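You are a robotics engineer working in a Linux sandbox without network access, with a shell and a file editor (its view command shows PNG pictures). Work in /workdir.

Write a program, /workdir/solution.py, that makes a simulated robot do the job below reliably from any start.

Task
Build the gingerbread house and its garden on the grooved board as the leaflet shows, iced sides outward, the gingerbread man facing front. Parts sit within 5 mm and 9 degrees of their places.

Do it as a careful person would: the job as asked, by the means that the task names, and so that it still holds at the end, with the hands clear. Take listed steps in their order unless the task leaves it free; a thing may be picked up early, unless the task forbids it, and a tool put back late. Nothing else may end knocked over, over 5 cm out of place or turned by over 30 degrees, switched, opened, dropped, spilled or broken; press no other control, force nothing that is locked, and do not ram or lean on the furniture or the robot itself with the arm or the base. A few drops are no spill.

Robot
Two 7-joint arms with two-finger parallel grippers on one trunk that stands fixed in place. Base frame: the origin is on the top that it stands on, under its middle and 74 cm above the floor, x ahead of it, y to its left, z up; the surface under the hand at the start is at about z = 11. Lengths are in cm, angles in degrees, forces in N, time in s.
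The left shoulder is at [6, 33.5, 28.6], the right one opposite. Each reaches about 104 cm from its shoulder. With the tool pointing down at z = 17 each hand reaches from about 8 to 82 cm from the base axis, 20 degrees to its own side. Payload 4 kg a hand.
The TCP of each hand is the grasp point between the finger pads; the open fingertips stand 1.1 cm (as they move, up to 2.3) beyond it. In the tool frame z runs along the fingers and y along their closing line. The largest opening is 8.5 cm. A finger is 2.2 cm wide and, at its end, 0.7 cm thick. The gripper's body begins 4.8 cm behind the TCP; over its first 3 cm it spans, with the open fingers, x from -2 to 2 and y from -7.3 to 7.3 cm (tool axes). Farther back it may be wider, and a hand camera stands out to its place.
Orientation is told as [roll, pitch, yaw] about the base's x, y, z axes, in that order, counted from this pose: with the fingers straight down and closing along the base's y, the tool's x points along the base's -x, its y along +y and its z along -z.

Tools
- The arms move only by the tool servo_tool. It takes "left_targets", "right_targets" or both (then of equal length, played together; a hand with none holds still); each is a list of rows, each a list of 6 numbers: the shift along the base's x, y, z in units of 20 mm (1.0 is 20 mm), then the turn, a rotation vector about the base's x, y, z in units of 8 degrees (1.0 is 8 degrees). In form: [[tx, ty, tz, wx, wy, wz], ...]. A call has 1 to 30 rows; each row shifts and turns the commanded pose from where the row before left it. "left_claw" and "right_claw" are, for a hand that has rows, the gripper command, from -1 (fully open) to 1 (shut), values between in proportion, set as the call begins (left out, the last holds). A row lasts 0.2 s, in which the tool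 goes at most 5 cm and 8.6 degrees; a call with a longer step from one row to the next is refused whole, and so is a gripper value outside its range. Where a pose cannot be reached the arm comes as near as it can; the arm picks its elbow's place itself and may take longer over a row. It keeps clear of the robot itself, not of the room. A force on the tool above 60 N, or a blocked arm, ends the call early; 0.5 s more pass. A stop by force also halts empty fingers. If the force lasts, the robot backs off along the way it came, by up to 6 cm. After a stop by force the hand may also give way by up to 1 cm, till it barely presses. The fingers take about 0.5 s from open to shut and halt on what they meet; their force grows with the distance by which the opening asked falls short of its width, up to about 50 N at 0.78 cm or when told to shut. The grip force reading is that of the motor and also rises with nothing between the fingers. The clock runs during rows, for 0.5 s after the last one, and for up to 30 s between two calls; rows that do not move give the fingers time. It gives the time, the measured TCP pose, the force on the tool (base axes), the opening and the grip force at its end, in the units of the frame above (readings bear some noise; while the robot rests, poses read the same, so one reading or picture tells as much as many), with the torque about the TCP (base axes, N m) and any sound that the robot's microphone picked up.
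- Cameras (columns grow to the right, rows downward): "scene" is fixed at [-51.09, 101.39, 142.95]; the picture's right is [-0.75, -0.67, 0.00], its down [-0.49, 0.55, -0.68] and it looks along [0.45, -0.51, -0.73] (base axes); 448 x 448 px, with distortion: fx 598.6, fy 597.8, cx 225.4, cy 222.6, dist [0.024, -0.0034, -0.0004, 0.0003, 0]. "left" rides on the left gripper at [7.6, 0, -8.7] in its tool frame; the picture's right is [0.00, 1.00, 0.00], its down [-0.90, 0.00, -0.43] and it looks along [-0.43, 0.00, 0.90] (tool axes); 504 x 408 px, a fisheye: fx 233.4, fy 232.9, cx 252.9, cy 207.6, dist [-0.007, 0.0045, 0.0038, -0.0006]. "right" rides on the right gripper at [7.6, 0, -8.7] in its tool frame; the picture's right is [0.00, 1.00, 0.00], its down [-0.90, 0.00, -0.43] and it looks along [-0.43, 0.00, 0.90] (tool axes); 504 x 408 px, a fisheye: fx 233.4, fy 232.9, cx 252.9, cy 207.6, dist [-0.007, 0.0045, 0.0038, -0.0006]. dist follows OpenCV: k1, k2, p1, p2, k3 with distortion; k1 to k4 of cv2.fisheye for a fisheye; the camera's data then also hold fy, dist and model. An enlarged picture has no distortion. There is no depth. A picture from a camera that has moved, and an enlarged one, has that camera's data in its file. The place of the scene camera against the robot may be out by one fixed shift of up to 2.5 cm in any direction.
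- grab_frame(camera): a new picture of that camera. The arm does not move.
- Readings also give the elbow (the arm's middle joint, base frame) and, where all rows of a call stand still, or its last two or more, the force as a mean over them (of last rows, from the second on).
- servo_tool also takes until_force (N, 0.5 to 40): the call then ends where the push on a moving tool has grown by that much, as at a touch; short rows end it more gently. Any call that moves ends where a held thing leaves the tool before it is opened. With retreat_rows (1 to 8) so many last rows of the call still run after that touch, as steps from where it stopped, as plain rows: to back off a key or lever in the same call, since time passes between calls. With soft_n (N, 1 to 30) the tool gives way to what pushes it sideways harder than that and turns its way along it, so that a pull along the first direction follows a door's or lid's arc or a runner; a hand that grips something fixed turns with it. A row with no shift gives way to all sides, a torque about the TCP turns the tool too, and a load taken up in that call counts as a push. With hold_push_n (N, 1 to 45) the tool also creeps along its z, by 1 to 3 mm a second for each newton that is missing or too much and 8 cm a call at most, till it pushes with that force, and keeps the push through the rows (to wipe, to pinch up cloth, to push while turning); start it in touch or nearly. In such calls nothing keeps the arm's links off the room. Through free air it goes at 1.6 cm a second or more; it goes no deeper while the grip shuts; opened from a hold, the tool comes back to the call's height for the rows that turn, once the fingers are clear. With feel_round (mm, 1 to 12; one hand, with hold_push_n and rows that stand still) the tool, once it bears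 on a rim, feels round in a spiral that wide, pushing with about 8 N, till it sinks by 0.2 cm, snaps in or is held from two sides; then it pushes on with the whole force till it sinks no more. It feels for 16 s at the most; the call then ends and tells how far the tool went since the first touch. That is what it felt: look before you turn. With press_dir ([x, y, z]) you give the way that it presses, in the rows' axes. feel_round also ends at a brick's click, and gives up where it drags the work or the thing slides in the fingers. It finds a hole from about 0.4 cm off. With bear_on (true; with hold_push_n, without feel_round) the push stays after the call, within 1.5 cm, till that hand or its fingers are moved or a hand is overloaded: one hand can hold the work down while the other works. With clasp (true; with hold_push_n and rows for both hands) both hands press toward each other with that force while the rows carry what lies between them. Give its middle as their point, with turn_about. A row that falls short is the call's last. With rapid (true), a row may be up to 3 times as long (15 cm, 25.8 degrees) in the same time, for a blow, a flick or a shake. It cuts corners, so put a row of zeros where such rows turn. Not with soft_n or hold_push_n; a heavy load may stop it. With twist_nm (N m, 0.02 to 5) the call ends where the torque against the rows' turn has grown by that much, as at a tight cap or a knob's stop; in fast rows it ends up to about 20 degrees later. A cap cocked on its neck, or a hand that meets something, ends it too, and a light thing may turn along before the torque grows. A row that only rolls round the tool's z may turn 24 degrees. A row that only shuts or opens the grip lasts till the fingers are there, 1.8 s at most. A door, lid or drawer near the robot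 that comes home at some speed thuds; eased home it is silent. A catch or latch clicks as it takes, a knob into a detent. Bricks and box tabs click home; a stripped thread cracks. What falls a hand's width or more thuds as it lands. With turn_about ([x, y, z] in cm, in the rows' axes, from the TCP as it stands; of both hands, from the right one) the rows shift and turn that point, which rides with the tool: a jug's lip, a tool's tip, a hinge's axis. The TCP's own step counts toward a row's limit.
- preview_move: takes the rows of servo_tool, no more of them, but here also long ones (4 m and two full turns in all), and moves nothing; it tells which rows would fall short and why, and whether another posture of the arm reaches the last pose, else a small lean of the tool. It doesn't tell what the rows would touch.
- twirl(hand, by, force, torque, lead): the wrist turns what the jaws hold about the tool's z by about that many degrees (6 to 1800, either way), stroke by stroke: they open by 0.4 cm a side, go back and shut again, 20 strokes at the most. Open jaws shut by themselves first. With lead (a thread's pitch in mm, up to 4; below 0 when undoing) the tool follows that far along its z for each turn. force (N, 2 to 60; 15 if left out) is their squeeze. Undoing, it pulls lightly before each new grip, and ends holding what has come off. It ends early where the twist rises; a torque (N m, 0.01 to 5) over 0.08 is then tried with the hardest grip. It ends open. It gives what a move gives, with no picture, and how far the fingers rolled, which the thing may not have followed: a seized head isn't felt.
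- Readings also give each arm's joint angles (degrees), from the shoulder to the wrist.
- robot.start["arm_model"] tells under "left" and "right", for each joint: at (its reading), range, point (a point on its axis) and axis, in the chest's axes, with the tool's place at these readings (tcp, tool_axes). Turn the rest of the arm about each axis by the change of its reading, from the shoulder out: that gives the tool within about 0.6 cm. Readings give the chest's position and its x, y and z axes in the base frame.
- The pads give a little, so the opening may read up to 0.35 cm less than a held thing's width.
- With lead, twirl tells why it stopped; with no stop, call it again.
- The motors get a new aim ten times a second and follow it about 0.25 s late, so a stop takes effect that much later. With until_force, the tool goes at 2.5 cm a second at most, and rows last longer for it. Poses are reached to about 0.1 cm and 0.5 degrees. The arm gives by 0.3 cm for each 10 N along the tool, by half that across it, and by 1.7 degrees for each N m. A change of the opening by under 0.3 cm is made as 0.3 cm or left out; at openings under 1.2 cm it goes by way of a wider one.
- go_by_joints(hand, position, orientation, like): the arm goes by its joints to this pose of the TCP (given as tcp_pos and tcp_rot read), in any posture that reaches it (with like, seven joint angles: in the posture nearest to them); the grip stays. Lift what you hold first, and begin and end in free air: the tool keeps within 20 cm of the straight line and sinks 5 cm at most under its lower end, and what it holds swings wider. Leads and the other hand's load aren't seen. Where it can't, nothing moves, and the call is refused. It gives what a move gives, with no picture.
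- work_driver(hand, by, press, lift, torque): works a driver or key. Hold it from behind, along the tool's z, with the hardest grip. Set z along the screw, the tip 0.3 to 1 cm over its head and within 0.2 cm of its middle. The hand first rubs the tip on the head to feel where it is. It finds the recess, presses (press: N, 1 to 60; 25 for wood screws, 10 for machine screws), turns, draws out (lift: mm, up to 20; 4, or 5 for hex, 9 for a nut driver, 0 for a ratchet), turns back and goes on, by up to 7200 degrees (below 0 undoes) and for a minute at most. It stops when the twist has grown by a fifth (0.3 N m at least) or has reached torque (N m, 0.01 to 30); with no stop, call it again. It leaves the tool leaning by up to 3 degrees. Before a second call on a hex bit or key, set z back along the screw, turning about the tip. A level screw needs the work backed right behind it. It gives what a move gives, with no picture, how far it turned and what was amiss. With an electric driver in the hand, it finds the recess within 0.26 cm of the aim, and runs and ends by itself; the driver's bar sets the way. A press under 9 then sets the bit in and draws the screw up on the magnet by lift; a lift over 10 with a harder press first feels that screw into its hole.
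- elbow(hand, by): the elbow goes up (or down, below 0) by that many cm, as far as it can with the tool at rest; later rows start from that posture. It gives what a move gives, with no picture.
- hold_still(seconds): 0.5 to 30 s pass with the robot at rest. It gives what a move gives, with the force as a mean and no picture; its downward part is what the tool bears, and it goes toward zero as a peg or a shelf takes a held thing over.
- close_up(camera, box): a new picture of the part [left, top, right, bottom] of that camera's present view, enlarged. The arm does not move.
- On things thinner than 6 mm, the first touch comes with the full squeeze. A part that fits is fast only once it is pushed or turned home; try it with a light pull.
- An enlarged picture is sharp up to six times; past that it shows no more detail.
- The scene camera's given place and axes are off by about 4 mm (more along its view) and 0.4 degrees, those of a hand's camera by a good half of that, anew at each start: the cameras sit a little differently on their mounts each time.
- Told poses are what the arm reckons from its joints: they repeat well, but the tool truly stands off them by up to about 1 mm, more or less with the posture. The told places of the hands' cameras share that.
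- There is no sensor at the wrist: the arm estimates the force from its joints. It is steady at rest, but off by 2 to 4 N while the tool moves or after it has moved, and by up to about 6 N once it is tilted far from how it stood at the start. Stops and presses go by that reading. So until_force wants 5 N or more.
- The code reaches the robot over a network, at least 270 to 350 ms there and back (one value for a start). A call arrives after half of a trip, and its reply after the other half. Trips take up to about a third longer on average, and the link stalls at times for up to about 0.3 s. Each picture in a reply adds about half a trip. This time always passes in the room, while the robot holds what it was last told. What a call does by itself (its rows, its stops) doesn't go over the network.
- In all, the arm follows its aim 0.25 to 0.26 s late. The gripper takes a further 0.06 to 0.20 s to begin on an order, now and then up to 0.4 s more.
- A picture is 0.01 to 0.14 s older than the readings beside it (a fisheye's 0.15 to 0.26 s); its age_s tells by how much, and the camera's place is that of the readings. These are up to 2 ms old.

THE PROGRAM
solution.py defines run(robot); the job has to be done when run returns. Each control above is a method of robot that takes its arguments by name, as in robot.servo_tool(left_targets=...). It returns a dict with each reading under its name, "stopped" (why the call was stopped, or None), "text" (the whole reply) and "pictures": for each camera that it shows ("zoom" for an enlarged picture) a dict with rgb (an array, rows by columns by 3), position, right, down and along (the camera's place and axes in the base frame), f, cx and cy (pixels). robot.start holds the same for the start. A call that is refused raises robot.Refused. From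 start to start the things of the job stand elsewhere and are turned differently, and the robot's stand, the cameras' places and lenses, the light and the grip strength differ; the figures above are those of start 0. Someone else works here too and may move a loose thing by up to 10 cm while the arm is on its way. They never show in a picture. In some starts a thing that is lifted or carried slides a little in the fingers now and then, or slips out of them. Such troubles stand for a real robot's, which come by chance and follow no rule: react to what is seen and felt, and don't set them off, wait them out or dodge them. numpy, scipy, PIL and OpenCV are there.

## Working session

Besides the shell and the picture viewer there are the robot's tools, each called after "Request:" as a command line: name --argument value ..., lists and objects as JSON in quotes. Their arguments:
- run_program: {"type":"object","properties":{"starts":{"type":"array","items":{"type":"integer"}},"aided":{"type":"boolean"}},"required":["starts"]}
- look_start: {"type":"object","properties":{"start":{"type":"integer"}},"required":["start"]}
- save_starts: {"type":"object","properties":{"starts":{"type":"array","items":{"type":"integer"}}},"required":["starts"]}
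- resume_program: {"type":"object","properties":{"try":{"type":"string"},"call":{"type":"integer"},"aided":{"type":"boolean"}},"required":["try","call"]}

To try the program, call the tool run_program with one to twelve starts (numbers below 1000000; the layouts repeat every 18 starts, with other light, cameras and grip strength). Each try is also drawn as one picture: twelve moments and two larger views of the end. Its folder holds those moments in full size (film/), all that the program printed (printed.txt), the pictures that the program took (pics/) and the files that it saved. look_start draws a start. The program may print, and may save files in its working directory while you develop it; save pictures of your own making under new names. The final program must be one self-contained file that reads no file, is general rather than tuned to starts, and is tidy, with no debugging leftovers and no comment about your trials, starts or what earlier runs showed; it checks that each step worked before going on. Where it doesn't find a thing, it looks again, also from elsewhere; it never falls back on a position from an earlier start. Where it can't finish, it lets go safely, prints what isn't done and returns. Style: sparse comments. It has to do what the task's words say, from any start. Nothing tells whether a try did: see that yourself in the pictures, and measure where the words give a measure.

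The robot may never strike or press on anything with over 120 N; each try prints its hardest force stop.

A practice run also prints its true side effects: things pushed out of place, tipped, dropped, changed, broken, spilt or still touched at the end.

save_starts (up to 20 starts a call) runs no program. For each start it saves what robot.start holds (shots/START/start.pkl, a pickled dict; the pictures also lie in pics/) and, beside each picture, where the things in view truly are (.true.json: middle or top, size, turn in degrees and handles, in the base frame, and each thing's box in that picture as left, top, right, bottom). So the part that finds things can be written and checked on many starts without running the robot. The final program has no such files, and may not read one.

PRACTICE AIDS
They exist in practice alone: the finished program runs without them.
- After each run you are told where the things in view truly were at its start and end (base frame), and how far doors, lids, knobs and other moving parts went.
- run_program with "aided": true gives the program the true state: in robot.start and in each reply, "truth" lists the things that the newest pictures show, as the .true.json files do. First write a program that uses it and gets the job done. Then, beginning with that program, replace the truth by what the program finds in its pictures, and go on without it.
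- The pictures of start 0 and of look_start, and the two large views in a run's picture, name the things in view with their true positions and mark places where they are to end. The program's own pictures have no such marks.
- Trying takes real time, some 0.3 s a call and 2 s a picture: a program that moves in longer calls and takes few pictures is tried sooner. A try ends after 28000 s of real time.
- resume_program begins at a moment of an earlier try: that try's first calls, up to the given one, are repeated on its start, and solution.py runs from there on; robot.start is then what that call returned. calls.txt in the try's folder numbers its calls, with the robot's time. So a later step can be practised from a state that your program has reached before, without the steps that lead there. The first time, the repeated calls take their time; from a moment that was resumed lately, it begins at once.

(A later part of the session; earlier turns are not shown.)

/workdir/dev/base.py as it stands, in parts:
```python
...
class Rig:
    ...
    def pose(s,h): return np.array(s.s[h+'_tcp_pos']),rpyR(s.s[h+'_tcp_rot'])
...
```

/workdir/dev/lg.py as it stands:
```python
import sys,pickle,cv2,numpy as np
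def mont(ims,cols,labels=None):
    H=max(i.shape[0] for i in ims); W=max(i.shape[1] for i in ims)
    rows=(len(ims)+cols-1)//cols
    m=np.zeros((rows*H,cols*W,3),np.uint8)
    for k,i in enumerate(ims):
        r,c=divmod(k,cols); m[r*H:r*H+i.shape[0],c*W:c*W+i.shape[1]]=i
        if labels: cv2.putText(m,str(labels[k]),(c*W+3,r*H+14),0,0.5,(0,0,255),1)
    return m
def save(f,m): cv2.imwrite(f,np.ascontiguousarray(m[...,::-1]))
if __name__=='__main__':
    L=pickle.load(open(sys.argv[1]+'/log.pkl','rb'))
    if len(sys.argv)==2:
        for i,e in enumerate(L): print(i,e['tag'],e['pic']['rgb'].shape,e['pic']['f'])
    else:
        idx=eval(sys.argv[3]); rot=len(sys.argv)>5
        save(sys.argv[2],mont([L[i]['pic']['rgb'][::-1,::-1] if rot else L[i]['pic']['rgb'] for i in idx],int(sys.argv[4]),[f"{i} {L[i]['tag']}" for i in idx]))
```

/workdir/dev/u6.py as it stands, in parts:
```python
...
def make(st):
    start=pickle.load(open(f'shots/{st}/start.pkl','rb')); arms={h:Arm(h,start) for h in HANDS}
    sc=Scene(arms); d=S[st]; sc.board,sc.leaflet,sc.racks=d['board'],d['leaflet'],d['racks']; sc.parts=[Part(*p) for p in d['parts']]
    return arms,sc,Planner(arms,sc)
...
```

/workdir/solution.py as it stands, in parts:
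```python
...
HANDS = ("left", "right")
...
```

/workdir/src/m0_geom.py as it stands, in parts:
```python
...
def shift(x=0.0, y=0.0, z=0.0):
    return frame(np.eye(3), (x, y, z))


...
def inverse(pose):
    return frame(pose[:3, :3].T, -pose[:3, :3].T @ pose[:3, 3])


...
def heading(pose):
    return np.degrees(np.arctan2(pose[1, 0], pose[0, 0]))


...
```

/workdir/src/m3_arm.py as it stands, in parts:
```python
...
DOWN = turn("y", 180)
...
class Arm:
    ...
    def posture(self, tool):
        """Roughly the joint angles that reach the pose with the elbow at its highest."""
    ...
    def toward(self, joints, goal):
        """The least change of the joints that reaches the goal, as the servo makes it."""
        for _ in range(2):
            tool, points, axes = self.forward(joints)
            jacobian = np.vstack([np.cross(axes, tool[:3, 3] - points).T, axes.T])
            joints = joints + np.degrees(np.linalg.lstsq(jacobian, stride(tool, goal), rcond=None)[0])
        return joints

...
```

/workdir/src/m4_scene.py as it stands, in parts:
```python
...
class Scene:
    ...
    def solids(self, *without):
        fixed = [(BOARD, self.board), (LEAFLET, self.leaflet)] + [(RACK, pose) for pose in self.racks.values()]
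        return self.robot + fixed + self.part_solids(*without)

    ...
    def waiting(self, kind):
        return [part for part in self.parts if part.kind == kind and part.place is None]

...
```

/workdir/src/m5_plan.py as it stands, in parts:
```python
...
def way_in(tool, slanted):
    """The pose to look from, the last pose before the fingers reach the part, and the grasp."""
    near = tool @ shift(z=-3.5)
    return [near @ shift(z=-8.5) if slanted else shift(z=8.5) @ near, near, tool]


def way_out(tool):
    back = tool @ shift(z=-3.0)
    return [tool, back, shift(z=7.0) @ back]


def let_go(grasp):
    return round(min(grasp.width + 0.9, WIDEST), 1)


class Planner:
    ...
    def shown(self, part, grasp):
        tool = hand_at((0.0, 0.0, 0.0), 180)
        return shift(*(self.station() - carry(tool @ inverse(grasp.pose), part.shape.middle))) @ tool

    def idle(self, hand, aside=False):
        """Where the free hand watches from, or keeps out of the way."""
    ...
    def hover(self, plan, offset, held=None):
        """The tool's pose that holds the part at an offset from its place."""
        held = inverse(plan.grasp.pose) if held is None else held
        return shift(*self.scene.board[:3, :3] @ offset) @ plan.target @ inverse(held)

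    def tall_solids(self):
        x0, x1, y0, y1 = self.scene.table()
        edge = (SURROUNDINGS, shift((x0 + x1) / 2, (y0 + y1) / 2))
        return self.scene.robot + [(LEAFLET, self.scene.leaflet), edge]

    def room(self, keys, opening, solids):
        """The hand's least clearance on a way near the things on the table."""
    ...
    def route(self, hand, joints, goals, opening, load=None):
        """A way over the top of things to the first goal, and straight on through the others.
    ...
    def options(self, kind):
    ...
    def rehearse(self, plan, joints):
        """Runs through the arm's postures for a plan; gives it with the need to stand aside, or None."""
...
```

```bash
cd /workdir; cat src/m4_scene.py src/m5_plan.py
```

```text
# ---------------------------------------------------------------- scene

ON_BOTH_RACKS = [("wall", 3.2, -5.0), ("lower tree", -4.6, -10.0), ("upper tree", 4.6, -10.0), ("fence", 4.0, -15.0)]
ON_RACK = {"left": [("doorway gable", 0.0, 0.0), ("door", -6.8, -5.0)] + ON_BOTH_RACKS,
           "right": [("plain gable", 0.0, 0.0), ("man", -6.2, -5.0)] + ON_BOTH_RACKS}
LOOSE = {"roof": 2, "chimney": 1, "post": 2}
LEAST_CONTRAST = {"roof": 0.14, "chimney": 0.2, "post": 0.14}
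LEAST_SHARE = {"roof": 0.7, "chimney": 0.65, "post": 0.3}
STANDING = [1.0, 1.0, 0.03, 0.1, 0.1, 4.0]


class Part:
    def __init__(self, kind, pose, rack=None):
        self.kind, self.shape, self.pose, self.rack = kind, SHAPES[kind], pose, rack
        self.place = None


class Scene:
    """What stands where on the table."""

    def __init__(self, arms):
        self.robot = [(MAST, np.eye(4))] + [(COLUMN, shift(*arm.points[0, :2])) for arm in arms.values()]
        self.board, self.leaflet, self.racks, self.parts = None, None, {}, []

    def part_solids(self, *without):
        return [(part.shape, part.pose) for part in self.parts if part not in without]

    def solids(self, *without):
        fixed = [(BOARD, self.board), (LEAFLET, self.leaflet)] + [(RACK, pose) for pose in self.racks.values()]
        return self.robot + fixed + self.part_solids(*without)

    def table(self):
        x, y = np.mean([pose[:2, 3] for pose in self.racks.values()], axis=0)
        return np.array([x - 49.0, x + 31.0, y - 61.7, y + 61.7])

    def waiting(self, kind):
        return [part for part in self.parts if part.kind == kind and part.place is None]

    def missing(self, kind):
        return LOOSE[kind] - sum(part.kind == kind for part in self.parts)

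    def find_fixtures(self, views):
        """Finds the board and the racks roughly; tells whether they were all seen."""
        (contrast, board), = search(BOARD, views, (10, 55, -30, 35), np.arange(-116.0, -63.0, 2.0))
        self.board = level(fit(BOARD, board, views, STANDING, [0.8, 0.5, 0.3]).pose)
        contrasts = [contrast]
        for hand in HANDS:
            x, y = self.board[:2, 3] + [10.0, SIDE[hand] * 30.0]
            (contrast, self.racks[hand]), = search(
                TOPS["rack"], views, (x - 12, x + 12, y - 10, y + 10), np.arange(-96.0, -83.0, 3.0))
            contrasts.append(contrast)
        return min(contrasts) > 0.1

    def measure_fixtures(self, views):
        self.parts = [Part(kind, self.racks[hand] @ shift(-SIDE[hand] * outward, back, 0.4), hand)
                      for hand in HANDS for kind, outward, back in ON_RACK[hand]]
        for hand in HANDS:
            self.measure_rack(hand, views, STANDING, [1.0, 0.6, 0.4, 0.3])
        x0, x1, y0, y1 = self.table()
        for view in views:
            view.hide([(BOARD, self.board), *((RACK, pose) for pose in self.racks.values()), *self.part_solids()])
        region = (x1 - 30, x1 - 12, (y0 + y1) / 2 - 12, (y0 + y1) / 2 + 12)
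        (_, self.leaflet), = search(TOPS["leaflet"], views, region, np.arange(-105.0, -74.0, 1.0))

    def measure_rack(self, hand, views, doubt, reaches):
        seen = fit(RACK, self.racks[hand], [view.hide(self.part_solids()) for view in views], doubt, reaches)
        if seen.found > 30 and seen.share > 0.5:
            change = level(seen.pose) @ inverse(self.racks[hand])
            self.racks[hand] = level(seen.pose)
            for part in self.parts:
                if part.rack == hand:
                    part.pose = change @ part.pose

    def find_loose(self, kind, views, region, count):
        """Adds up to so many parts of that kind that stand in the region."""
        top, shape = TOPS[kind], TOPS[kind] if kind == "chimney" else SHAPES[kind]
        alike = [solid for solid in self.solids() if kind != "post" or solid[0] not in (BOARD, RACK, MAST)]
        for view in views:
            view.hide(alike, 1)
        yaws = np.arange(0.0, 180.0, {"roof": 6.0, "chimney": 15.0, "post": 180.0}[kind])
        found = []
        for contrast, pose in search(top, views, region, yaws, count + 3):
            if contrast > LEAST_CONTRAST[kind] and len(found) < count:
                seen = fit(shape, pose, views, STANDING, [0.7, 0.4, 0.25])
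                if seen.found >= 12 and seen.share > LEAST_SHARE[kind]:
                    found.append(Part(kind, level(seen.pose)))
        self.parts += found
        return found


# ---------------------------------------------------------------- planning

Grasp = namedtuple("Grasp", "pose width ask wide cost")
Place = namedtuple("Place", "poses hovers lowering")
Route = namedtuple("Route", "poses trail")
Plan = namedtuple("Plan", "hand part grasp place target slanted aside")

FACE_GRIPS = {
    "wall": [(0.0, 6.4), (-3.0, 6.4), (3.0, 6.4)],
    "plain gable": [(0.0, 10.7)],
    "doorway gable": [(0.0, 10.7)],
    "door": [(0.0, 4.0), (0.0, 4.5)],
    "lower tree": [(0.0, 6.6), (0.0, 7.1)],
    "upper tree": [(0.0, 8.15)],
    "fence": [(0.0, 3.1), (0.0, 3.5), (-1.44, 3.4), (1.44, 3.4), (-2.6, 3.4), (2.6, 3.4)],
}


@cache
def grasps(kind):
    """Ways to hold a part: the tool's pose in the part's frame, and the openings for it."""
    found = []

    def add(x, z, beyond, yaws, leans, width, cost=0.0):
        ask, wide = (0.62, 2.0) if width == THICK else (width - 0.2, min(width + 1.4, WIDEST))
        for yaw, lean in itertools.product(yaws, {sign * lean for lean in leans for sign in (-1, 1)}):
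            pose = hand_at((x, 0.0, z), yaw, lean) @ shift(z=beyond + drawn_back(width) - TIP)
            found.append(Grasp(pose, width, ask, wide, cost + (lean / 22) ** 2))

    for rank, (x, z) in enumerate(FACE_GRIPS.get(kind, [])):
        add(x, z, 1.35, (0, 180), (0, 15, 30, 45, 60), THICK, 0.3 * min(rank, 1) + 0.3 * abs(x))
    if kind == "fence":
        add(0.0, 2.9, 0.7, (90, 270), (0, 15, 30, 45), 7.2, 6.0)
    elif kind == "man":
        add(0.0, 6.1, 0.6, (90, 270), (0, 15, 30), 2.0)
    elif kind == "post":
        add(0.0, 5.1, 0.85, range(0, 360, 30), (0, 15, 30, 45), 1.68)
    elif kind == "chimney":
        add(0.0, 3.9, 1.1, (0, 180), (0, 15, 30, 45), 2.8)
        add(0.0, 3.9, 1.1, (90, 270), (0, 15, 30, 45), 4.0, 0.5)
    elif kind == "roof":
        for yaw, (lean, beyond) in itertools.product(range(0, 360, 15), ((0, 0.58), (12, 0.45), (20, 0.33), (27, 0.24))):
            add(0.0, 1.55, beyond, [yaw], [lean], 2.12, abs(np.cos(np.radians(yaw))))
    return found


def groove(u, v, yaws, rise=0.0, depth=TOP - SEAT, offset=0.0):
    """A place that a part is lowered into from a hover; with an offset it first comes down beside it."""
    hovers = [(0.0, offset, depth + 0.6)] * bool(offset) + [(0.0, 0.0, depth + 0.45)]
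    return Place([shift(u, v, SEAT + rise) @ turn("z", yaw) for yaw in yaws], hovers, [(0.0, 0.0, -0.1)])


def slope(side):
    pose = shift(side * 3.49, 4.5, SEAT + 9.59) @ turn("y", side * 39.85)
    up, out = -side * pose[:3, 0], pose[:3, 2]
    return Place([pose, pose @ turn("z", 180)], [0.5 * up + 1.2 * out], [0.45 * up + 0.05 * out, 0.05 * up])


PLACES = {
    "wall": [groove(side * 5.15, 4.5, [side * 90]) for side in (-1, 1)],
    "plain gable": [groove(0.0, 10.14, [180], offset=0.3)],
    "door": [groove(-2.2, -3.39, [-90, 90])],
    "doorway gable": [groove(0.0, -1.14, [0], offset=-0.25)],
    "roof": [slope(-1), slope(1)],
    "chimney": [groove(0.0, 7.5, [0, 180], rise=12.0, depth=0.6)],
    "lower tree": [groove(side * 10.6, -4.8, [0, 180]) for side in (-1, 1)],
    "upper tree": [groove(side * 10.6, -4.8, [-90, 90], rise=1.3, depth=6.5) for side in (-1, 1)],
    "man": [groove(4.2, -6.0, [0])],
    "fence": [groove(side * 8.5, -10.8, [0]) for side in (-1, 1)],
    "post": [groove(side * 2.7, -10.8, range(0, 360, 30)) for side in (-1, 1)],
}


def way_in(tool, slanted):
    """The pose to look from, the last pose before the fingers reach the part, and the grasp."""
    near = tool @ shift(z=-3.5)
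    return [near @ shift(z=-8.5) if slanted else shift(z=8.5) @ near, near, tool]


def way_out(tool):
    back = tool @ shift(z=-3.0)
    return [tool, back, shift(z=7.0) @ back]


def let_go(grasp):
    return round(min(grasp.width + 0.9, WIDEST), 1)


class Planner:
    """Chooses hand, grasp and place for a part, and finds clear routes for the hands."""

    def __init__(self, arms, scene):
        self.arms, self.scene = arms, scene

    def station(self):
        """Where a held part is shown to the other hand's camera."""
        return carry(self.scene.board, (0.0, -6.5, 22.5))

    def shown(self, part, grasp):
        tool = hand_at((0.0, 0.0, 0.0), 180)
        return shift(*(self.station() - carry(tool @ inverse(grasp.pose), part.shape.middle))) @ tool

    def idle(self, hand, aside=False):
        """Where the free hand watches from, or keeps out of the way."""
        station = self.station()
        if aside:
            return hand_at((36.0, self.scene.table()[2:].mean() + SIDE[hand] * 45.0, 38.0), -90 * SIDE[hand])
        bearing = SIDE[hand] * np.arccos(np.clip((28.0 - station[0]) / 29.0, 0.0, 0.5))
        tool = hand_at((0.0, 0.0, 0.0), np.degrees(bearing) + 180, 35)
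        return shift(*(station + [29 * np.cos(bearing), 29 * np.sin(bearing), 13.5] - (tool @ MOUNT)[:3, 3])) @ tool

    def hover(self, plan, offset, held=None):
        """The tool's pose that holds the part at an offset from its place."""
        held = inverse(plan.grasp.pose) if held is None else held
        return shift(*self.scene.board[:3, :3] @ offset) @ plan.target @ inverse(held)

    def tall_solids(self):
        x0, x1, y0, y1 = self.scene.table()
        edge = (SURROUNDINGS, shift((x0 + x1) / 2, (y0 + y1) / 2))
        return self.scene.robot + [(LEAFLET, self.scene.leaflet), edge]

    def room(self, keys, opening, solids):
        """The hand's least clearance on a way near the things on the table."""
        hand, least = gripper(opening), 2.0
        for tool in keys[:1] + paced(keys, 0.3):
            least = min(least, carry(tool, hand.corners)[:, 2].min(), clearance(hand, tool, solids))
            if least < 0.1:
                break
        return least

    def apart(self, hand, trail, others):
        """Whether the arms keep clear of each other as they run through their postures together."""
        for step in range(max(len(trail), len(others))):
            own = self.arms[hand].balls(trail[min(step, len(trail) - 1)])
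            other = self.arms[OTHER[hand]].balls(others[min(step, len(others) - 1)])
            if (np.linalg.norm(own[:, None] - other, axis=2) - BALL_RADII - BALL_RADII[:, None]).min() < 1.5:
                return False
        return True

    def route(self, hand, joints, goals, opening, load=None):
        """A way over the top of things to the first goal, and straight on through the others.

        load is the (shape, pose in the tool frame) of a held part. Gives None if there is no such way.
        """
        arm, tall = self.arms[hand], self.tall_solids()
        start = arm.forward(joints)[0]
        bodies = [(gripper(opening), np.eye(4))] + [load] * bool(load)
        corners = np.concatenate([carry(pose, shape.corners) for shape, pose in bodies])
        tops = [carry(part.pose, part.shape.corners)[:, 2].max() for part in self.scene.parts if part.place]
        for ceiling in (max([13.5, *tops]) + 1.5, 22.0, 29.0):
            first, last = (shift(z=max(0.0, ceiling - carry(tool, corners)[:, 2].min())) @ tool
                           for tool in (start, goals[0]))
            rise = arm.follow(joints, paced([start, first]))
            if rise is None:
                return None
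            poses = paced([start, first, *arm.sweep(rise[-1], last), *goals])
            trail = arm.follow(joints, poses)
            if trail and self.over_table(arm, trail) and all(
                    clearance(shape, tool @ pose, tall) > 0.6 for tool in poses for shape, pose in bodies):
                return Route(poses, trail)
        return None

    def over_table(self, arm, trail):
        y0, y1 = self.scene.table()[2:]
        links = np.array([arm.balls(joints)[4:-1, 1] for joints in trail[::2]])
        return y0 + 5.0 < links.min() and links.max() < y1 - 5.0

    def strain(self, hand, tool):
        """A cost for the posture that reaches a pose; infinite if none does."""
        arm = self.arms[hand]
        joints = arm.posture(tool)
        slack = arm.slack(joints)
        if slack < 3.0 or abs(joints[0]) > 135.0:
            return np.inf
        return max(0.0, 20.0 - slack) / 6 + max(0.0, 70.0 - joints[3]) / 15 + (abs(joints[6]) + abs(joints[4])) / 150

    def options(self, kind):
        taken = [part.place for part in self.scene.parts]
        for part, hand, grasp in itertools.product(self.scene.waiting(kind), HANDS, grasps(kind)):
            cost = grasp.cost + self.strain(hand, part.pose @ grasp.pose)
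            for place in PLACES[kind] if cost < np.inf else []:
                for rank, pose in enumerate(place.poses * all(place is not other for other in taken)):
                    target = self.scene.board @ pose
                    crossing = max(0.0, SIDE[hand] * pose[0, 3]) / 4
                    total = cost + crossing + self.strain(hand, target @ grasp.pose) + (kind != "post") * 0.5 * rank
                    if total < np.inf:
                        yield total, Plan(hand, part, grasp, place, target, True, False)

    def plan(self, kind, joints):
        """The easiest plan with room to spare, else with less; None if there is none."""
        options = sorted(self.options(kind), key=lambda option: option[0])
        solids = self.scene.solids() + self.tall_solids()[-1:]
        picks, puts, failures = {}, {}, Counter()
        for margin, surcharge in ((0.6, 2.5), (0.35, 5.0), (0.12, np.inf)):
            for cost, plan in options:
                if cost > options[0][0] + surcharge:
                    break
                hand, part, grasp = plan[:3]
                others = [solid for solid in solids if solid[1] is not part.pose]
                pick, put = (id(part), id(grasp)), (id(grasp), id(plan.target))
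                if pick not in picks:
                    tool = part.pose @ grasp.pose
                    picks[pick] = [min(self.room(way_in(tool, slanted)[::-1], grasp.wide, others), upward)
                                   for upward in [self.room([tool, shift(z=9.0) @ tool], grasp.width, others)]
                                   for slanted in (True, False)]
                if max(picks[pick]) < margin or failures[hand, pick] > 2:
                    continue
                if put not in puts:
                    keys = [self.hover(plan, offset) for offset in plan.place.hovers + plan.place.lowering][::-1]
                    puts[put] = min(self.room(keys + [shift(z=9.0) @ keys[-1]], grasp.width, others),
                                    self.room(way_out(keys[0]), let_go(grasp), others))
                if puts[put] >= margin:
                    rehearsed = self.rehearse(plan._replace(slanted=picks[pick][0] >= margin), joints[hand])
                    if rehearsed:
                        return rehearsed
                    failures[hand, pick] += 1
                    puts[put] = 0.0
        return None

    def rehearse(self, plan, joints):
        """Runs through the arm's postures for a plan; gives it with the need to stand aside, or None."""
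        hand, part, grasp = plan[:3]
        load = (part.shape, inverse(grasp.pose))
        keys = [self.hover(plan, offset) for offset in plan.place.hovers + plan.place.lowering]
        trails = []
        for goals, opening, held in ((way_in(part.pose @ grasp.pose, plan.slanted), grasp.wide, None),
                                     ([self.shown(part, grasp)], grasp.width, load),
                                     (keys + way_out(keys[-1])[1:2], grasp.width, load)):
            route = self.route(hand, joints, goals, opening, held)
            if route is None:
                return None
            joints = route.trail[-1]
            trails.append(route.trail)
        other = self.arms[OTHER[hand]]
        watching, aside = ([other.posture(self.idle(OTHER[hand], away))] for away in (False, True))
        needs = [not self.apart(hand, trail, watching) for trail in (trails[0][-6:] + trails[1], trails[2])]
        if all(self.apart(hand, trail, aside) for need, trail in zip(needs, (trails[0] + trails[1], trails[2])) if need):
            return plan._replace(aside=needs)
        return None
```

```bash
cd /workdir; cat dev/core.py dev/u6.py dev/x6.py dev/u4.py
```

```text
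import glob,pickle,sys,time
for f in sorted(glob.glob('/workdir/src/m*.py')): exec(compile(open(f).read(),f,'exec'))
np.set_printoptions(precision=3,suppress=True,linewidth=170)
sys.path.insert(0,'/workdir/dev')
from lg import mont,save
def load(run): return pickle.load(open(f'/workdir/runs/{run}/log.pkl','rb'))
def overlay(view,items,z=2,crop=None):
    im=cv2.resize(np.clip(view.rgb*255,0,255).astype(np.uint8),None,fx=z,fy=z,interpolation=cv2.INTER_CUBIC)
    hid=cv2.resize(view.hidden,None,fx=z,fy=z,interpolation=cv2.INTER_NEAREST)>0
    im[hid]=(im[hid]*0.7+np.array([50,0,70])).astype(np.uint8)
    for shape,pose in items:
        P,px,n=visible_outline(view,shape,pose)
        if not len(P): continue
        o,c=edge_offsets(view.layer(shape.colour),px,n,3)
        for p,oo,cc in zip(px,o,c):
            cv2.circle(im,tuple(np.round(((p+.5)*z-.5)*8).astype(int)),8 if z>1 else 4,(0,0,255) if abs(oo)<1.5 and cc>.07 else (255,0,255),-1,shift=3)
    return im
from core import *
S=pickle.load(open('dev/scenes.pkl','rb'))
def make(st):
    start=pickle.load(open(f'shots/{st}/start.pkl','rb')); arms={h:Arm(h,start) for h in HANDS}
    sc=Scene(arms); d=S[st]; sc.board,sc.leaflet,sc.racks=d['board'],d['leaflet'],d['racks']; sc.parts=[Part(*p) for p in d['parts']]
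    return arms,sc,Planner(arms,sc)
if __name__=='__main__':
  for st in (eval(sys.argv[1]) if len(sys.argv)>1 else range(18)):
    arms,sc,pl=make(st); q={h:arms[h].toward(arms[h].posture(pl.idle(h)),pl.idle(h)) for h in HANDS}; out=[]; T=time.time()
    for kind,places in PLACES.items():
        for _ in places:
            t=time.time(); p=pl.plan(kind,q); mark=''
            if p is None:
                q={h:arms[h].toward(arms[h].posture(pl.idle(h)),pl.idle(h)) for h in HANDS}; p=pl.plan(kind,q); mark='J'
            if p is None: out.append(f'{kind}:FAIL'); continue
            h=p.hand; g=p.grasp; load=(p.part.shape,inverse(g.pose)); keys=[pl.hover(p,o) for o in p.place.hovers+p.place.lowering]; n=0
            for goals,o,l in ((way_in(p.part.pose@g.pose,p.slanted),g.wide,None),([pl.shown(p.part,g)],g.width,load),(keys+way_out(keys[-1])[1:],g.width,load)):
                r=pl.route(h,q[h],goals,o,l)
                if r is None: mark+='!'; break
                q[h]=r.trail[-1]; n+=len(r.poses)
            o=OTHER[h]; r=pl.route(o,q[o],[pl.idle(o)],8.5)
            if r is None: mark+='?'
            else: q[o]=r.trail[-1]
            p.part.pose,p.part.place,p.part.rack=p.target,p.place,None
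            lean=np.degrees(np.arccos(-g.pose[2,2]))
            out.append(f"{kind[:2]}{h[0].upper()}{mark}"+(f"{lean:.0f}" if lean>1 else '')+('e' if g.width==7.2 else '')+''.join(c for c,a in zip('ab',p.aside) if a)+('' if p.slanted else 'v')+(f"[{time.time()-t:.0f}s]" if time.time()-t>2.5 else '')+(f"(j3={q[h][2]:.0f})" if abs(q[h][2])>50 else ''))
    print(st,' '.join(out),f'{time.time()-T:.0f}s',flush=True)
import pickle
def run(robot):
    rig=Rig(robot); log=[]
    T={t['name']:t for t in robot.start['truth']}
    def grab(h,tag,pts=None):
        r=robot.grab_frame(camera=h); log.append(dict(tag=tag+h,pic=r['pictures'][h],truth=r.get('truth'),tools=dict(rig.tools),joints=dict(rig.joints)))
    def say(t): print(t,rig.stopped,*[np.round(rig.joints[h]).astype(int) for h in HANDS])
    try:
        paths={}
        for h,arm in rig.arms.items():
            q=rig.joints[h].copy(); tool=rig.tools[h]
            x,y=tool[:2,3]-arm.shoulder[:2]; out=arm.side*np.degrees(np.arctan2(y,x)); keys=[tool]
            if out>25:
                for j,by in ((1,-np.clip(q[1],-10,10)),(0,out-15)):
                    for _ in range(4):
                        q[j]+=by/4; keys.append(arm.forward(q)[0])
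            paths[h]=paced(keys+[lifted(keys[-1],38)],0.6)
        rig.move(paths); say('up')
        order=sorted(HANDS,key=lambda h:SIDE[h]*rig.tools[h][1,3])
        for h in order: rig.jump(h,hand_at((42,SIDE[h]*19,38),180)); say('jump')
        for h in HANDS: grab(h,'A')
        g={'left':T['doorway gable']['centre'],'right':T['plain gable']['centre']}
        for tag,dy,z,yaw,lean in (('B',2,32,90,0),('C',0,30,270,12)):
            rig.move({h:paced([rig.tools[h]]+rig.arms[h].sweep(rig.joints[h],hand_at((g[h][0]-7,g[h][1]+SIDE[h]*dy,z),SIDE[h]*yaw,lean))) for h in HANDS},rest=1); say(tag)
            for h in HANDS: grab(h,tag)
    finally: pickle.dump(log,open('log.pkl','wb'))
from core import *
from u2 import runof,LAY,ortho
import core
_fit,_search=fit,search
notes=[]
def fit2(shape,*a,**k):
    r=_fit(shape,*a,**k); notes.append(f'({r.found}/{r.expected})'); return r
def search2(*a,**k):
    r=_search(*a,**k); notes.append('['+' '.join(f'{c:.2f}' for c,p in r)+']'); return r
core.fit,core.search=fit2,search2
def survey(st):
    L=load(runof(st)); start=pickle.load(open(f'shots/{st}/start.pkl','rb'))
    class Rb: pass
    Rb.start=start; rig=Rig(Rb); V=[]
    for i,e in enumerate(L):
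        v=View(e['pic']); rig.tools,rig.joints=e['tools'],e['joints']; rig.tools[HANDS[i%2]]=v.tool; v.own=rig.body(HANDS[i%2]); V.append(v.hide([]))
    sc=Scene(rig.arms); t=[time.time()]
    assert sc.find_fixtures(V[:2]); t.append(time.time())
    M,sc.board=calibrate({'left':V[::2],'right':V[1::2]},sc.board)
    for i,v in enumerate(V): v.pose=v.tool@M[HANDS[i%2]]
    notes.clear(); sc.measure_fixtures(V); t.append(time.time())
    for k,n in LOOSE.items(): sc.find_loose(k,V,sc.table()+[1,-1,1,-1],n); t.append(time.time())
    return sc,V,np.diff(t)
if __name__=='__main__':
    ims=[]; out={}
    for st in (eval(sys.argv[1]) if len(sys.argv)>1 else range(18)):
        sc,V,t=survey(st); errs=[]
        for p in sc.parts:
            c=carry(p.pose,p.shape.middle); d=min(np.hypot(*(c[:2]-x['centre'][:2])) for x in LAY[str(st)] if p.kind.split()[0] in x['name']) if p.kind!='chimney' else 9
            if d<2 and ('gable' in p.kind or not p.rack): errs.append(d)
        print(st,''.join(notes),{k:sc.missing(k) for k in LOOSE if sc.missing(k)},np.round(errs,2),f'{t.sum():.1f}s')
        x0,x1,y0,y1=sc.table()
        for v in V: v.hide([])
        im=ortho(V,[x0,y1,0],[0,-1,0],[1,0,0],(0,124),(0,80),3.2)
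        for s,p in sc.solids():
            c=carry(p,s.corners); h=cv2.convexHull(np.int32(np.c_[(y1-c[:,1])*3.2,(80-(c[:,0]-x0))*3.2]*8)); cv2.polylines(im,[h],True,(255,0,255),1,shift=3)
        ims.append(im); out[st]=dict(board=sc.board,leaflet=sc.leaflet,racks=sc.racks,parts=[(p.kind,p.pose,p.rack) for p in sc.parts])
    if len(out)==18: pickle.dump(out,open('dev/scenes.pkl','wb'))
    save('dev/a.png',mont(ims,4,list(out)))
```

View /workdir/start0/pics/000_scene.png

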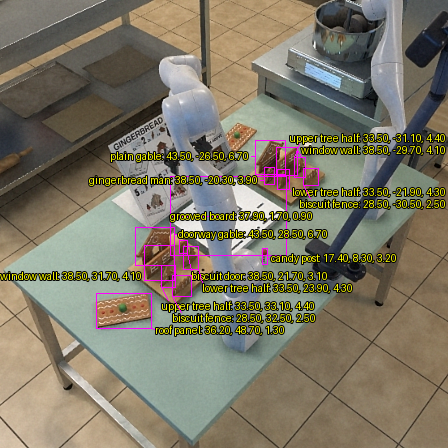

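```bash
cd /workdir; cat > dev/u7.py <<'EOF'
from u6 import *
st=int(sys.argv[1]); kind0=sys.argv[2]
arms,sc,pl=make(st); q={h:arms[h].toward(arms[h].posture(pl.idle(h)),pl.idle(h)) for h in HANDS}
print('board',sc.board[:2,3],heading(sc.board),{h:r[:2,3] for h,r in sc.racks.items()})
for kind,places in PLACES.items():
    if kind==kind0: break
    for place,part in zip(places,sc.waiting(kind)):
        part.pose,part.place,part.rack=sc.board@place.poses[0],place,None
opts=sorted(pl.options(kind0),key=lambda o:o[0]); solids=sc.solids()+pl.tall_solids()[-1:]
print(len(opts))
for cost,plan in opts[:int(sys.argv[3]) if len(sys.argv)>3 else 25]:
    hand,part,grasp=plan[:3]; others=[s for s in solids if s[1] is not part.pose]; tool=part.pose@grasp.pose
    up=pl.room([tool,shift(z=9)@tool],grasp.width,others); pk=[pl.room(way_in(tool,s)[::-1],grasp.wide,others) for s in (True,False)]
    keys=[pl.hover(plan,o) for o in plan.place.hovers+plan.place.lowering][::-1]
    p1=pl.room(keys+[shift(z=9)@keys[-1]],grasp.width,others); p2=pl.room(way_out(keys[0]),let_go(grasp),others)
    joints=q[hand]; res=''; load=(part.shape,inverse(grasp.pose)); keys=keys[::-1]
    for goals,o,l in ((way_in(tool,True),grasp.wide,None),([pl.shown(part,grasp)],grasp.width,load),(keys+way_out(keys[-1])[1:2],grasp.width,load)):
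        r=pl.route(hand,joints,goals,o,l)
        if r is None: res+='x'; break
        res+='.'; joints=r.trail[-1]
    print(f'{cost:.2f}',hand,np.round(part.pose[:2,3]),'g',np.round(grasp.pose[:3,3],1),'z',np.round(grasp.pose[:3,2],2),f'yaw {heading(tool@DOWN):.0f}->{heading(plan.target@grasp.pose@DOWN):.0f} up {up:.2f} in {pk[0]:.2f} {pk[1]:.2f} put {p1:.2f} {p2:.2f}',res,bool(pl.rehearse(plan,q[hand])))
EOF
python3 dev/u7.py 1 door 30; python3 dev/u7.py 0 door 14
```

```text
board [33.472 21.935] -91.39325110336453 {'left': array([43.424, 48.295]), 'right': array([43.542, -6.514])}
44
1.24 left [38. 41.] g [-0.3  0.   5. ] z [ 0.26  0.   -0.97] yaw -90->179 up -0.50 in -0.60 -0.60 put -0.21 -0.14 ... True
1.51 left [38. 41.] g [-0.3  0.   5.5] z [ 0.26  0.   -0.97] yaw -90->179 up -0.31 in -0.47 -0.47 put 0.24 0.26 ... True
2.35 left [38. 41.] g [-0.5  0.   4.9] z [ 0.5   0.   -0.87] yaw -90->179 up -0.94 in -1.17 -1.17 put -1.21 -1.21 ... True
2.55 left [38. 41.] g [ 0.3 -0.   5. ] z [-0.26  0.   -0.97] yaw 90->179 up 0.42 in -0.05 -0.05 put -0.21 -0.14 ... True
2.65 left [38. 41.] g [-0.5  0.   5.4] z [ 0.5   0.   -0.87] yaw -90->179 up -1.07 in -1.28 -1.28 put -1.24 -1.24 ... True
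2.79 left [38. 41.] g [ 0.3 -0.   5.5] z [-0.26  0.   -0.97] yaw 90->179 up 0.42 in 0.08 0.08 put 0.24 0.26 ... True
3.47 left [38. 41.] g [ 0.5 -0.   4.9] z [-0.5   0.   -0.87] yaw 90->179 up 0.48 in 0.15 0.15 put -1.21 -1.21 ... True
3.76 left [38. 41.] g [ 0.5 -0.   5.4] z [-0.5   0.   -0.87] yaw 90->179 up 0.69 in 0.35 0.35 put -1.24 -1.24 ... True
3.85 left [38. 41.] g [-0.  0.  5.] z [ 0.  0. -1.] yaw -90->179 up -0.05 in -0.21 -0.21 put 0.79 0.79 ... True
3.94 left [38. 41.] g [-0.   0.   5.5] z [ 0.  0. -1.] yaw -90->179 up 0.06 in -0.20 -0.20 put 0.79 0.85 ... True
4.53 left [38. 41.] g [ 0. -0.  5.] z [-0.  0. -1.] yaw 90->179 up -0.05 in -0.21 -0.21 put 0.79 0.79 ... True
4.62 left [38. 41.] g [ 0.  -0.   5.5] z [-0.  0. -1.] yaw 90->179 up 0.06 in -0.20 -0.20 put 0.79 0.85 ... True
4.63 left [38. 41.] g [-0.7  0.   4.7] z [ 0.71  0.   -0.71] yaw -90->179 up -0.36 in -0.46 -0.46 put -1.24 -1.22 ... True
4.94 left [38. 41.] g [-0.7  0.   5.2] z [ 0.71  0.   -0.71] yaw -90->179 up -0.71 in -0.71 -0.71 put -1.18 -1.18 ... True
4.97 left [38. 41.] g [ 0. -0.  5.] z [-0.  0. -1.] yaw 90->-1 up -0.05 in -0.21 -0.21 put 0.79 0.79 ... True
5.06 left [38. 41.] g [ 0.  -0.   5.5] z [-0.  0. -1.] yaw 90->-1 up 0.06 in -0.20 -0.20 put 0.79 0.85 ... True
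5.23 left [38. 41.] g [ 0.7 -0.   4.7] z [-0.71  0.   -0.71] yaw 90->179 up -0.94 in -0.94 -0.94 put -1.24 -1.22 ... True
5.25 right [38. 41.] g [0.5 0.  4.9] z [-0.5   0.   -0.87] yaw -90->179 up 0.59 in 0.15 0.15 put 0.95 -0.07 ..x False
5.29 left [38. 41.] g [-0.  0.  5.] z [ 0.  0. -1.] yaw -90->-1 up -0.05 in -0.21 -0.21 put 0.79 0.79 ... True
5.33 left [38. 41.] g [-0.3  0.   5. ] z [ 0.26 -0.   -0.97] yaw 90->-1 up -0.50 in -0.60 -0.60 put -0.21 -0.14 ... True
5.38 left [38. 41.] g [-0.   0.   5.5] z [ 0.  0. -1.] yaw -90->-1 up 0.06 in -0.20 -0.20 put 0.79 0.85 ... True
5.54 left [38. 41.] g [ 0.7 -0.   5.2] z [-0.71  0.   -0.71] yaw 90->179 up -1.16 in -1.16 -1.16 put -1.18 -1.18 ... True
5.55 right [38. 41.] g [0.5 0.  5.4] z [-0.5   0.   -0.87] yaw -90->179 up 0.73 in 0.35 0.35 put 0.80 0.00 ..x False
5.59 left [38. 41.] g [-0.3  0.   5.5] z [ 0.26 -0.   -0.97] yaw 90->-1 up -0.31 in -0.47 -0.47 put 0.24 0.26 ... True
5.64 right [38. 41.] g [ 0.5 -0.   4.9] z [-0.5   0.   -0.87] yaw 90->-1 up 0.48 in 0.15 0.15 put 0.95 -0.07 ..x False
5.95 right [38. 41.] g [ 0.5 -0.   5.4] z [-0.5   0.   -0.87] yaw 90->-1 up 0.69 in 0.35 0.35 put 0.80 0.00 ..x False
6.47 left [38. 41.] g [0.3 0.  5. ] z [-0.26  0.   -0.97] yaw -90->-1 up 0.42 in -0.05 -0.05 put -0.21 -0.14 ... True
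6.69 left [38. 41.] g [0.3 0.  5.5] z [-0.26  0.   -0.97] yaw -90->-1 up 0.42 in 0.08 0.08 put 0.24 0.26 ... True
7.44 right [38. 41.] g [ 0.7 -0.   4.7] z [-0.71  0.   -0.71] yaw 90->-1 up -0.94 in -0.94 -0.94 put -2.53 -2.53 ..x False
7.71 right [38. 41.] g [ 0.7 -0.   5.2] z [-0.71  0.   -0.71] yaw 90->-1 up -1.16 in -1.16 -1.16 put -2.53 -2.53 ..x False
board [37.939  1.628] -90.89097748735317 {'left': array([43.486, 28.349]), 'right': array([ 43.561, -26.449])}
110
1.54 left [38. 22.] g [-0.  0.  5.] z [ 0.  0. -1.] yaw -90->179 up -0.05 in -0.21 -0.21 put 0.79 0.79 ... True
1.65 left [38. 22.] g [ 0.3 -0.   5. ] z [-0.26  0.   -0.97] yaw 90->179 up 0.42 in -0.05 -0.05 put -0.21 -0.14 ... True
1.68 left [38. 22.] g [-0.   0.   5.5] z [ 0.  0. -1.] yaw -90->179 up 0.06 in -0.20 -0.20 put 0.79 0.85 ... True
1.77 left [38. 22.] g [ 0. -0.  5.] z [-0.  0. -1.] yaw 90->179 up -0.05 in -0.21 -0.21 put 0.79 0.79 ... True
1.86 left [38. 22.] g [ 0. -0.  5.] z [-0.  0. -1.] yaw 90->-1 up -0.05 in -0.21 -0.21 put 0.79 0.79 ... True
1.90 right [38. 22.] g [-0.  0.  5.] z [ 0.  0. -1.] yaw -90->179 up -0.05 in -0.21 -0.21 put 0.79 0.79 ... True
1.91 left [38. 22.] g [ 0.  -0.   5.5] z [-0.  0. -1.] yaw 90->179 up 0.06 in -0.20 -0.20 put 0.79 0.85 ... True
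1.95 left [38. 22.] g [ 0.3 -0.   5.5] z [-0.26  0.   -0.97] yaw 90->179 up 0.42 in 0.08 0.08 put 0.24 0.26 ... True
2.00 left [38. 22.] g [ 0.  -0.   5.5] z [-0.  0. -1.] yaw 90->-1 up 0.06 in -0.20 -0.20 put 0.79 0.85 ... True
2.09 left [38. 22.] g [-0.3  0.   5. ] z [ 0.26  0.   -0.97] yaw -90->179 up -0.50 in -0.60 -0.60 put -0.21 -0.14 ... True
2.17 right [38. 22.] g [0.3 0.  5. ] z [-0.26  0.   -0.97] yaw -90->179 up 0.42 in -0.05 -0.05 put 1.11 1.10 ... True
2.21 right [38. 22.] g [-0.   0.   5.5] z [ 0.  0. -1.] yaw -90->179 up 0.06 in -0.20 -0.20 put 0.79 0.85 ... True
2.26 left [38. 22.] g [-0.3  0.   5.5] z [ 0.26  0.   -0.97] yaw -90->179 up -0.31 in -0.47 -0.47 put 0.24 0.26 ... True
2.46 right [38. 22.] g [0.3 0.  5.5] z [-0.26  0.   -0.97] yaw -90->179 up 0.42 in 0.08 0.08 put 1.39 1.10 ... True
```

```bash
cd /workdir; ls runs | tr '\n' ' '; ls pics | head -30; ls runs/001* runs/002* runs/003* | head -60; cat dev/rect.py | head -40
```

```text
002_start1 003_start11 004_start11 005_start11 006_start11 007_start0 007_start1 007_start14 007_start15 007_start6 007_start7 008_start11 008_start12 008_start17 008_start5 009_start11 009_start17 010_start0 010_start1 010_start10 010_start11 010_start2 010_start3 010_start4 010_start5 010_start6 010_start7 010_start8 010_start9 011_start12 011_start13 011_start14 011_start15 011_start16 011_start17 runs/002_start1:
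pics

runs/003_start11:
calls.txt
film
film.png
pics
printed.txt
solution.py
import sys; sys.path.insert(0,'/workdir/dev')
from base import *
from lg import *
def rectify(pic,O,U,V,ur,vr,s=40,grid=True):
    us=np.arange(ur[0],ur[1],1/s); vs=np.arange(vr[1],vr[0],-1/s)
    uu,vv=np.meshgrid(us,vs)
    P=np.array(O,float)+uu.reshape(-1,1)*np.array(U,float)+vv.reshape(-1,1)*np.array(V,float)
    q=project(pic,P).astype(np.float32).reshape(len(vs),len(us),2)
    im=cv2.remap(pic['rgb'],q[...,0],q[...,1],cv2.INTER_CUBIC)
    if grid:
        ov=im.copy()
        for u in range(int(np.ceil(ur[0])),int(np.floor(ur[1]))+1):
            x=int(round((u-ur[0])*s)); cv2.line(ov,(x,0),(x,im.shape[0]),(0,0,255),1); cv2.putText(im,str(u),(x+2,im.shape[0]-4),0,0.4,(0,0,255),1)
        for v in range(int(np.ceil(vr[0])),int(np.floor(vr[1]))+1):
            y=int(round((vr[1]-v)*s)); cv2.line(ov,(0,y),(im.shape[1],y),(0,0,255),1); cv2.putText(im,str(v),(2,y-2),0,0.4,(0,0,255),1)
        im=cv2.addWeighted(im,0.7,ov,0.3,0)
    return imls: cannot access 'runs/001*': No such file or directory
```

```bash
cd /workdir; ls runs/003_start11/pics; cat runs/003_start11/calls.txt | head -30; ls runs/002_start1/pics
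```

```text
000_left.json
000_left.png
000_right.json
000_right.png
000_scene.json
000_scene.png
002_left.json
002_left.png
003_zoom.json
003_zoom.png
004_zoom.json
004_zoom.png
005_zoom.json
005_zoom.png
006_zoom.json
006_zoom.png
007_zoom.json
007_zoom.png
008_zoom.json
008_zoom.png
010_zoom.json
010_zoom.png
011_zoom.json
011_zoom.png
012_zoom.json
012_zoom.png
013_zoom.json
013_zoom.png
014_zoom.json
014_zoom.png
015_zoom.json
015_zoom.png
016_zoom.json
016_zoom.png
1 1.9 s servo_tool
2 2.2 s grab_frame
3 2.7 s close_up
4 3.2 s close_up
5 3.6 s close_up
6 4.1 s close_up
7 4.6 s close_up
8 5.1 s close_up
9 5.5 s close_up
10 6.0 s close_up
11 6.5 s close_up
12 6.9 s close_up
13 7.4 s close_up
14 7.9 s close_up
15 8.3 s close_up
000_left.json
000_left.png
000_right.json
000_right.png
000_scene.json
000_scene.png
```

```bash
cd /workdir; python3 - <<'EOF'
import cv2,numpy as np
ims=[cv2.imread(f'runs/003_start11/pics/{i:03d}_zoom.png') for i in (3,4,5,6,7,8)]
print([i.shape for i in ims])
ims=[cv2.resize(i,(448,448)) for i in ims]
cv2.imwrite('dev/a.png',np.vstack([np.hstack(ims[:3]),np.hstack(ims[3:])]))
EOF
```

```text
[(504, 504, 3), (504, 504, 3), (504, 504, 3), (504, 504, 3), (504, 504, 3), (448, 448, 3)]
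```

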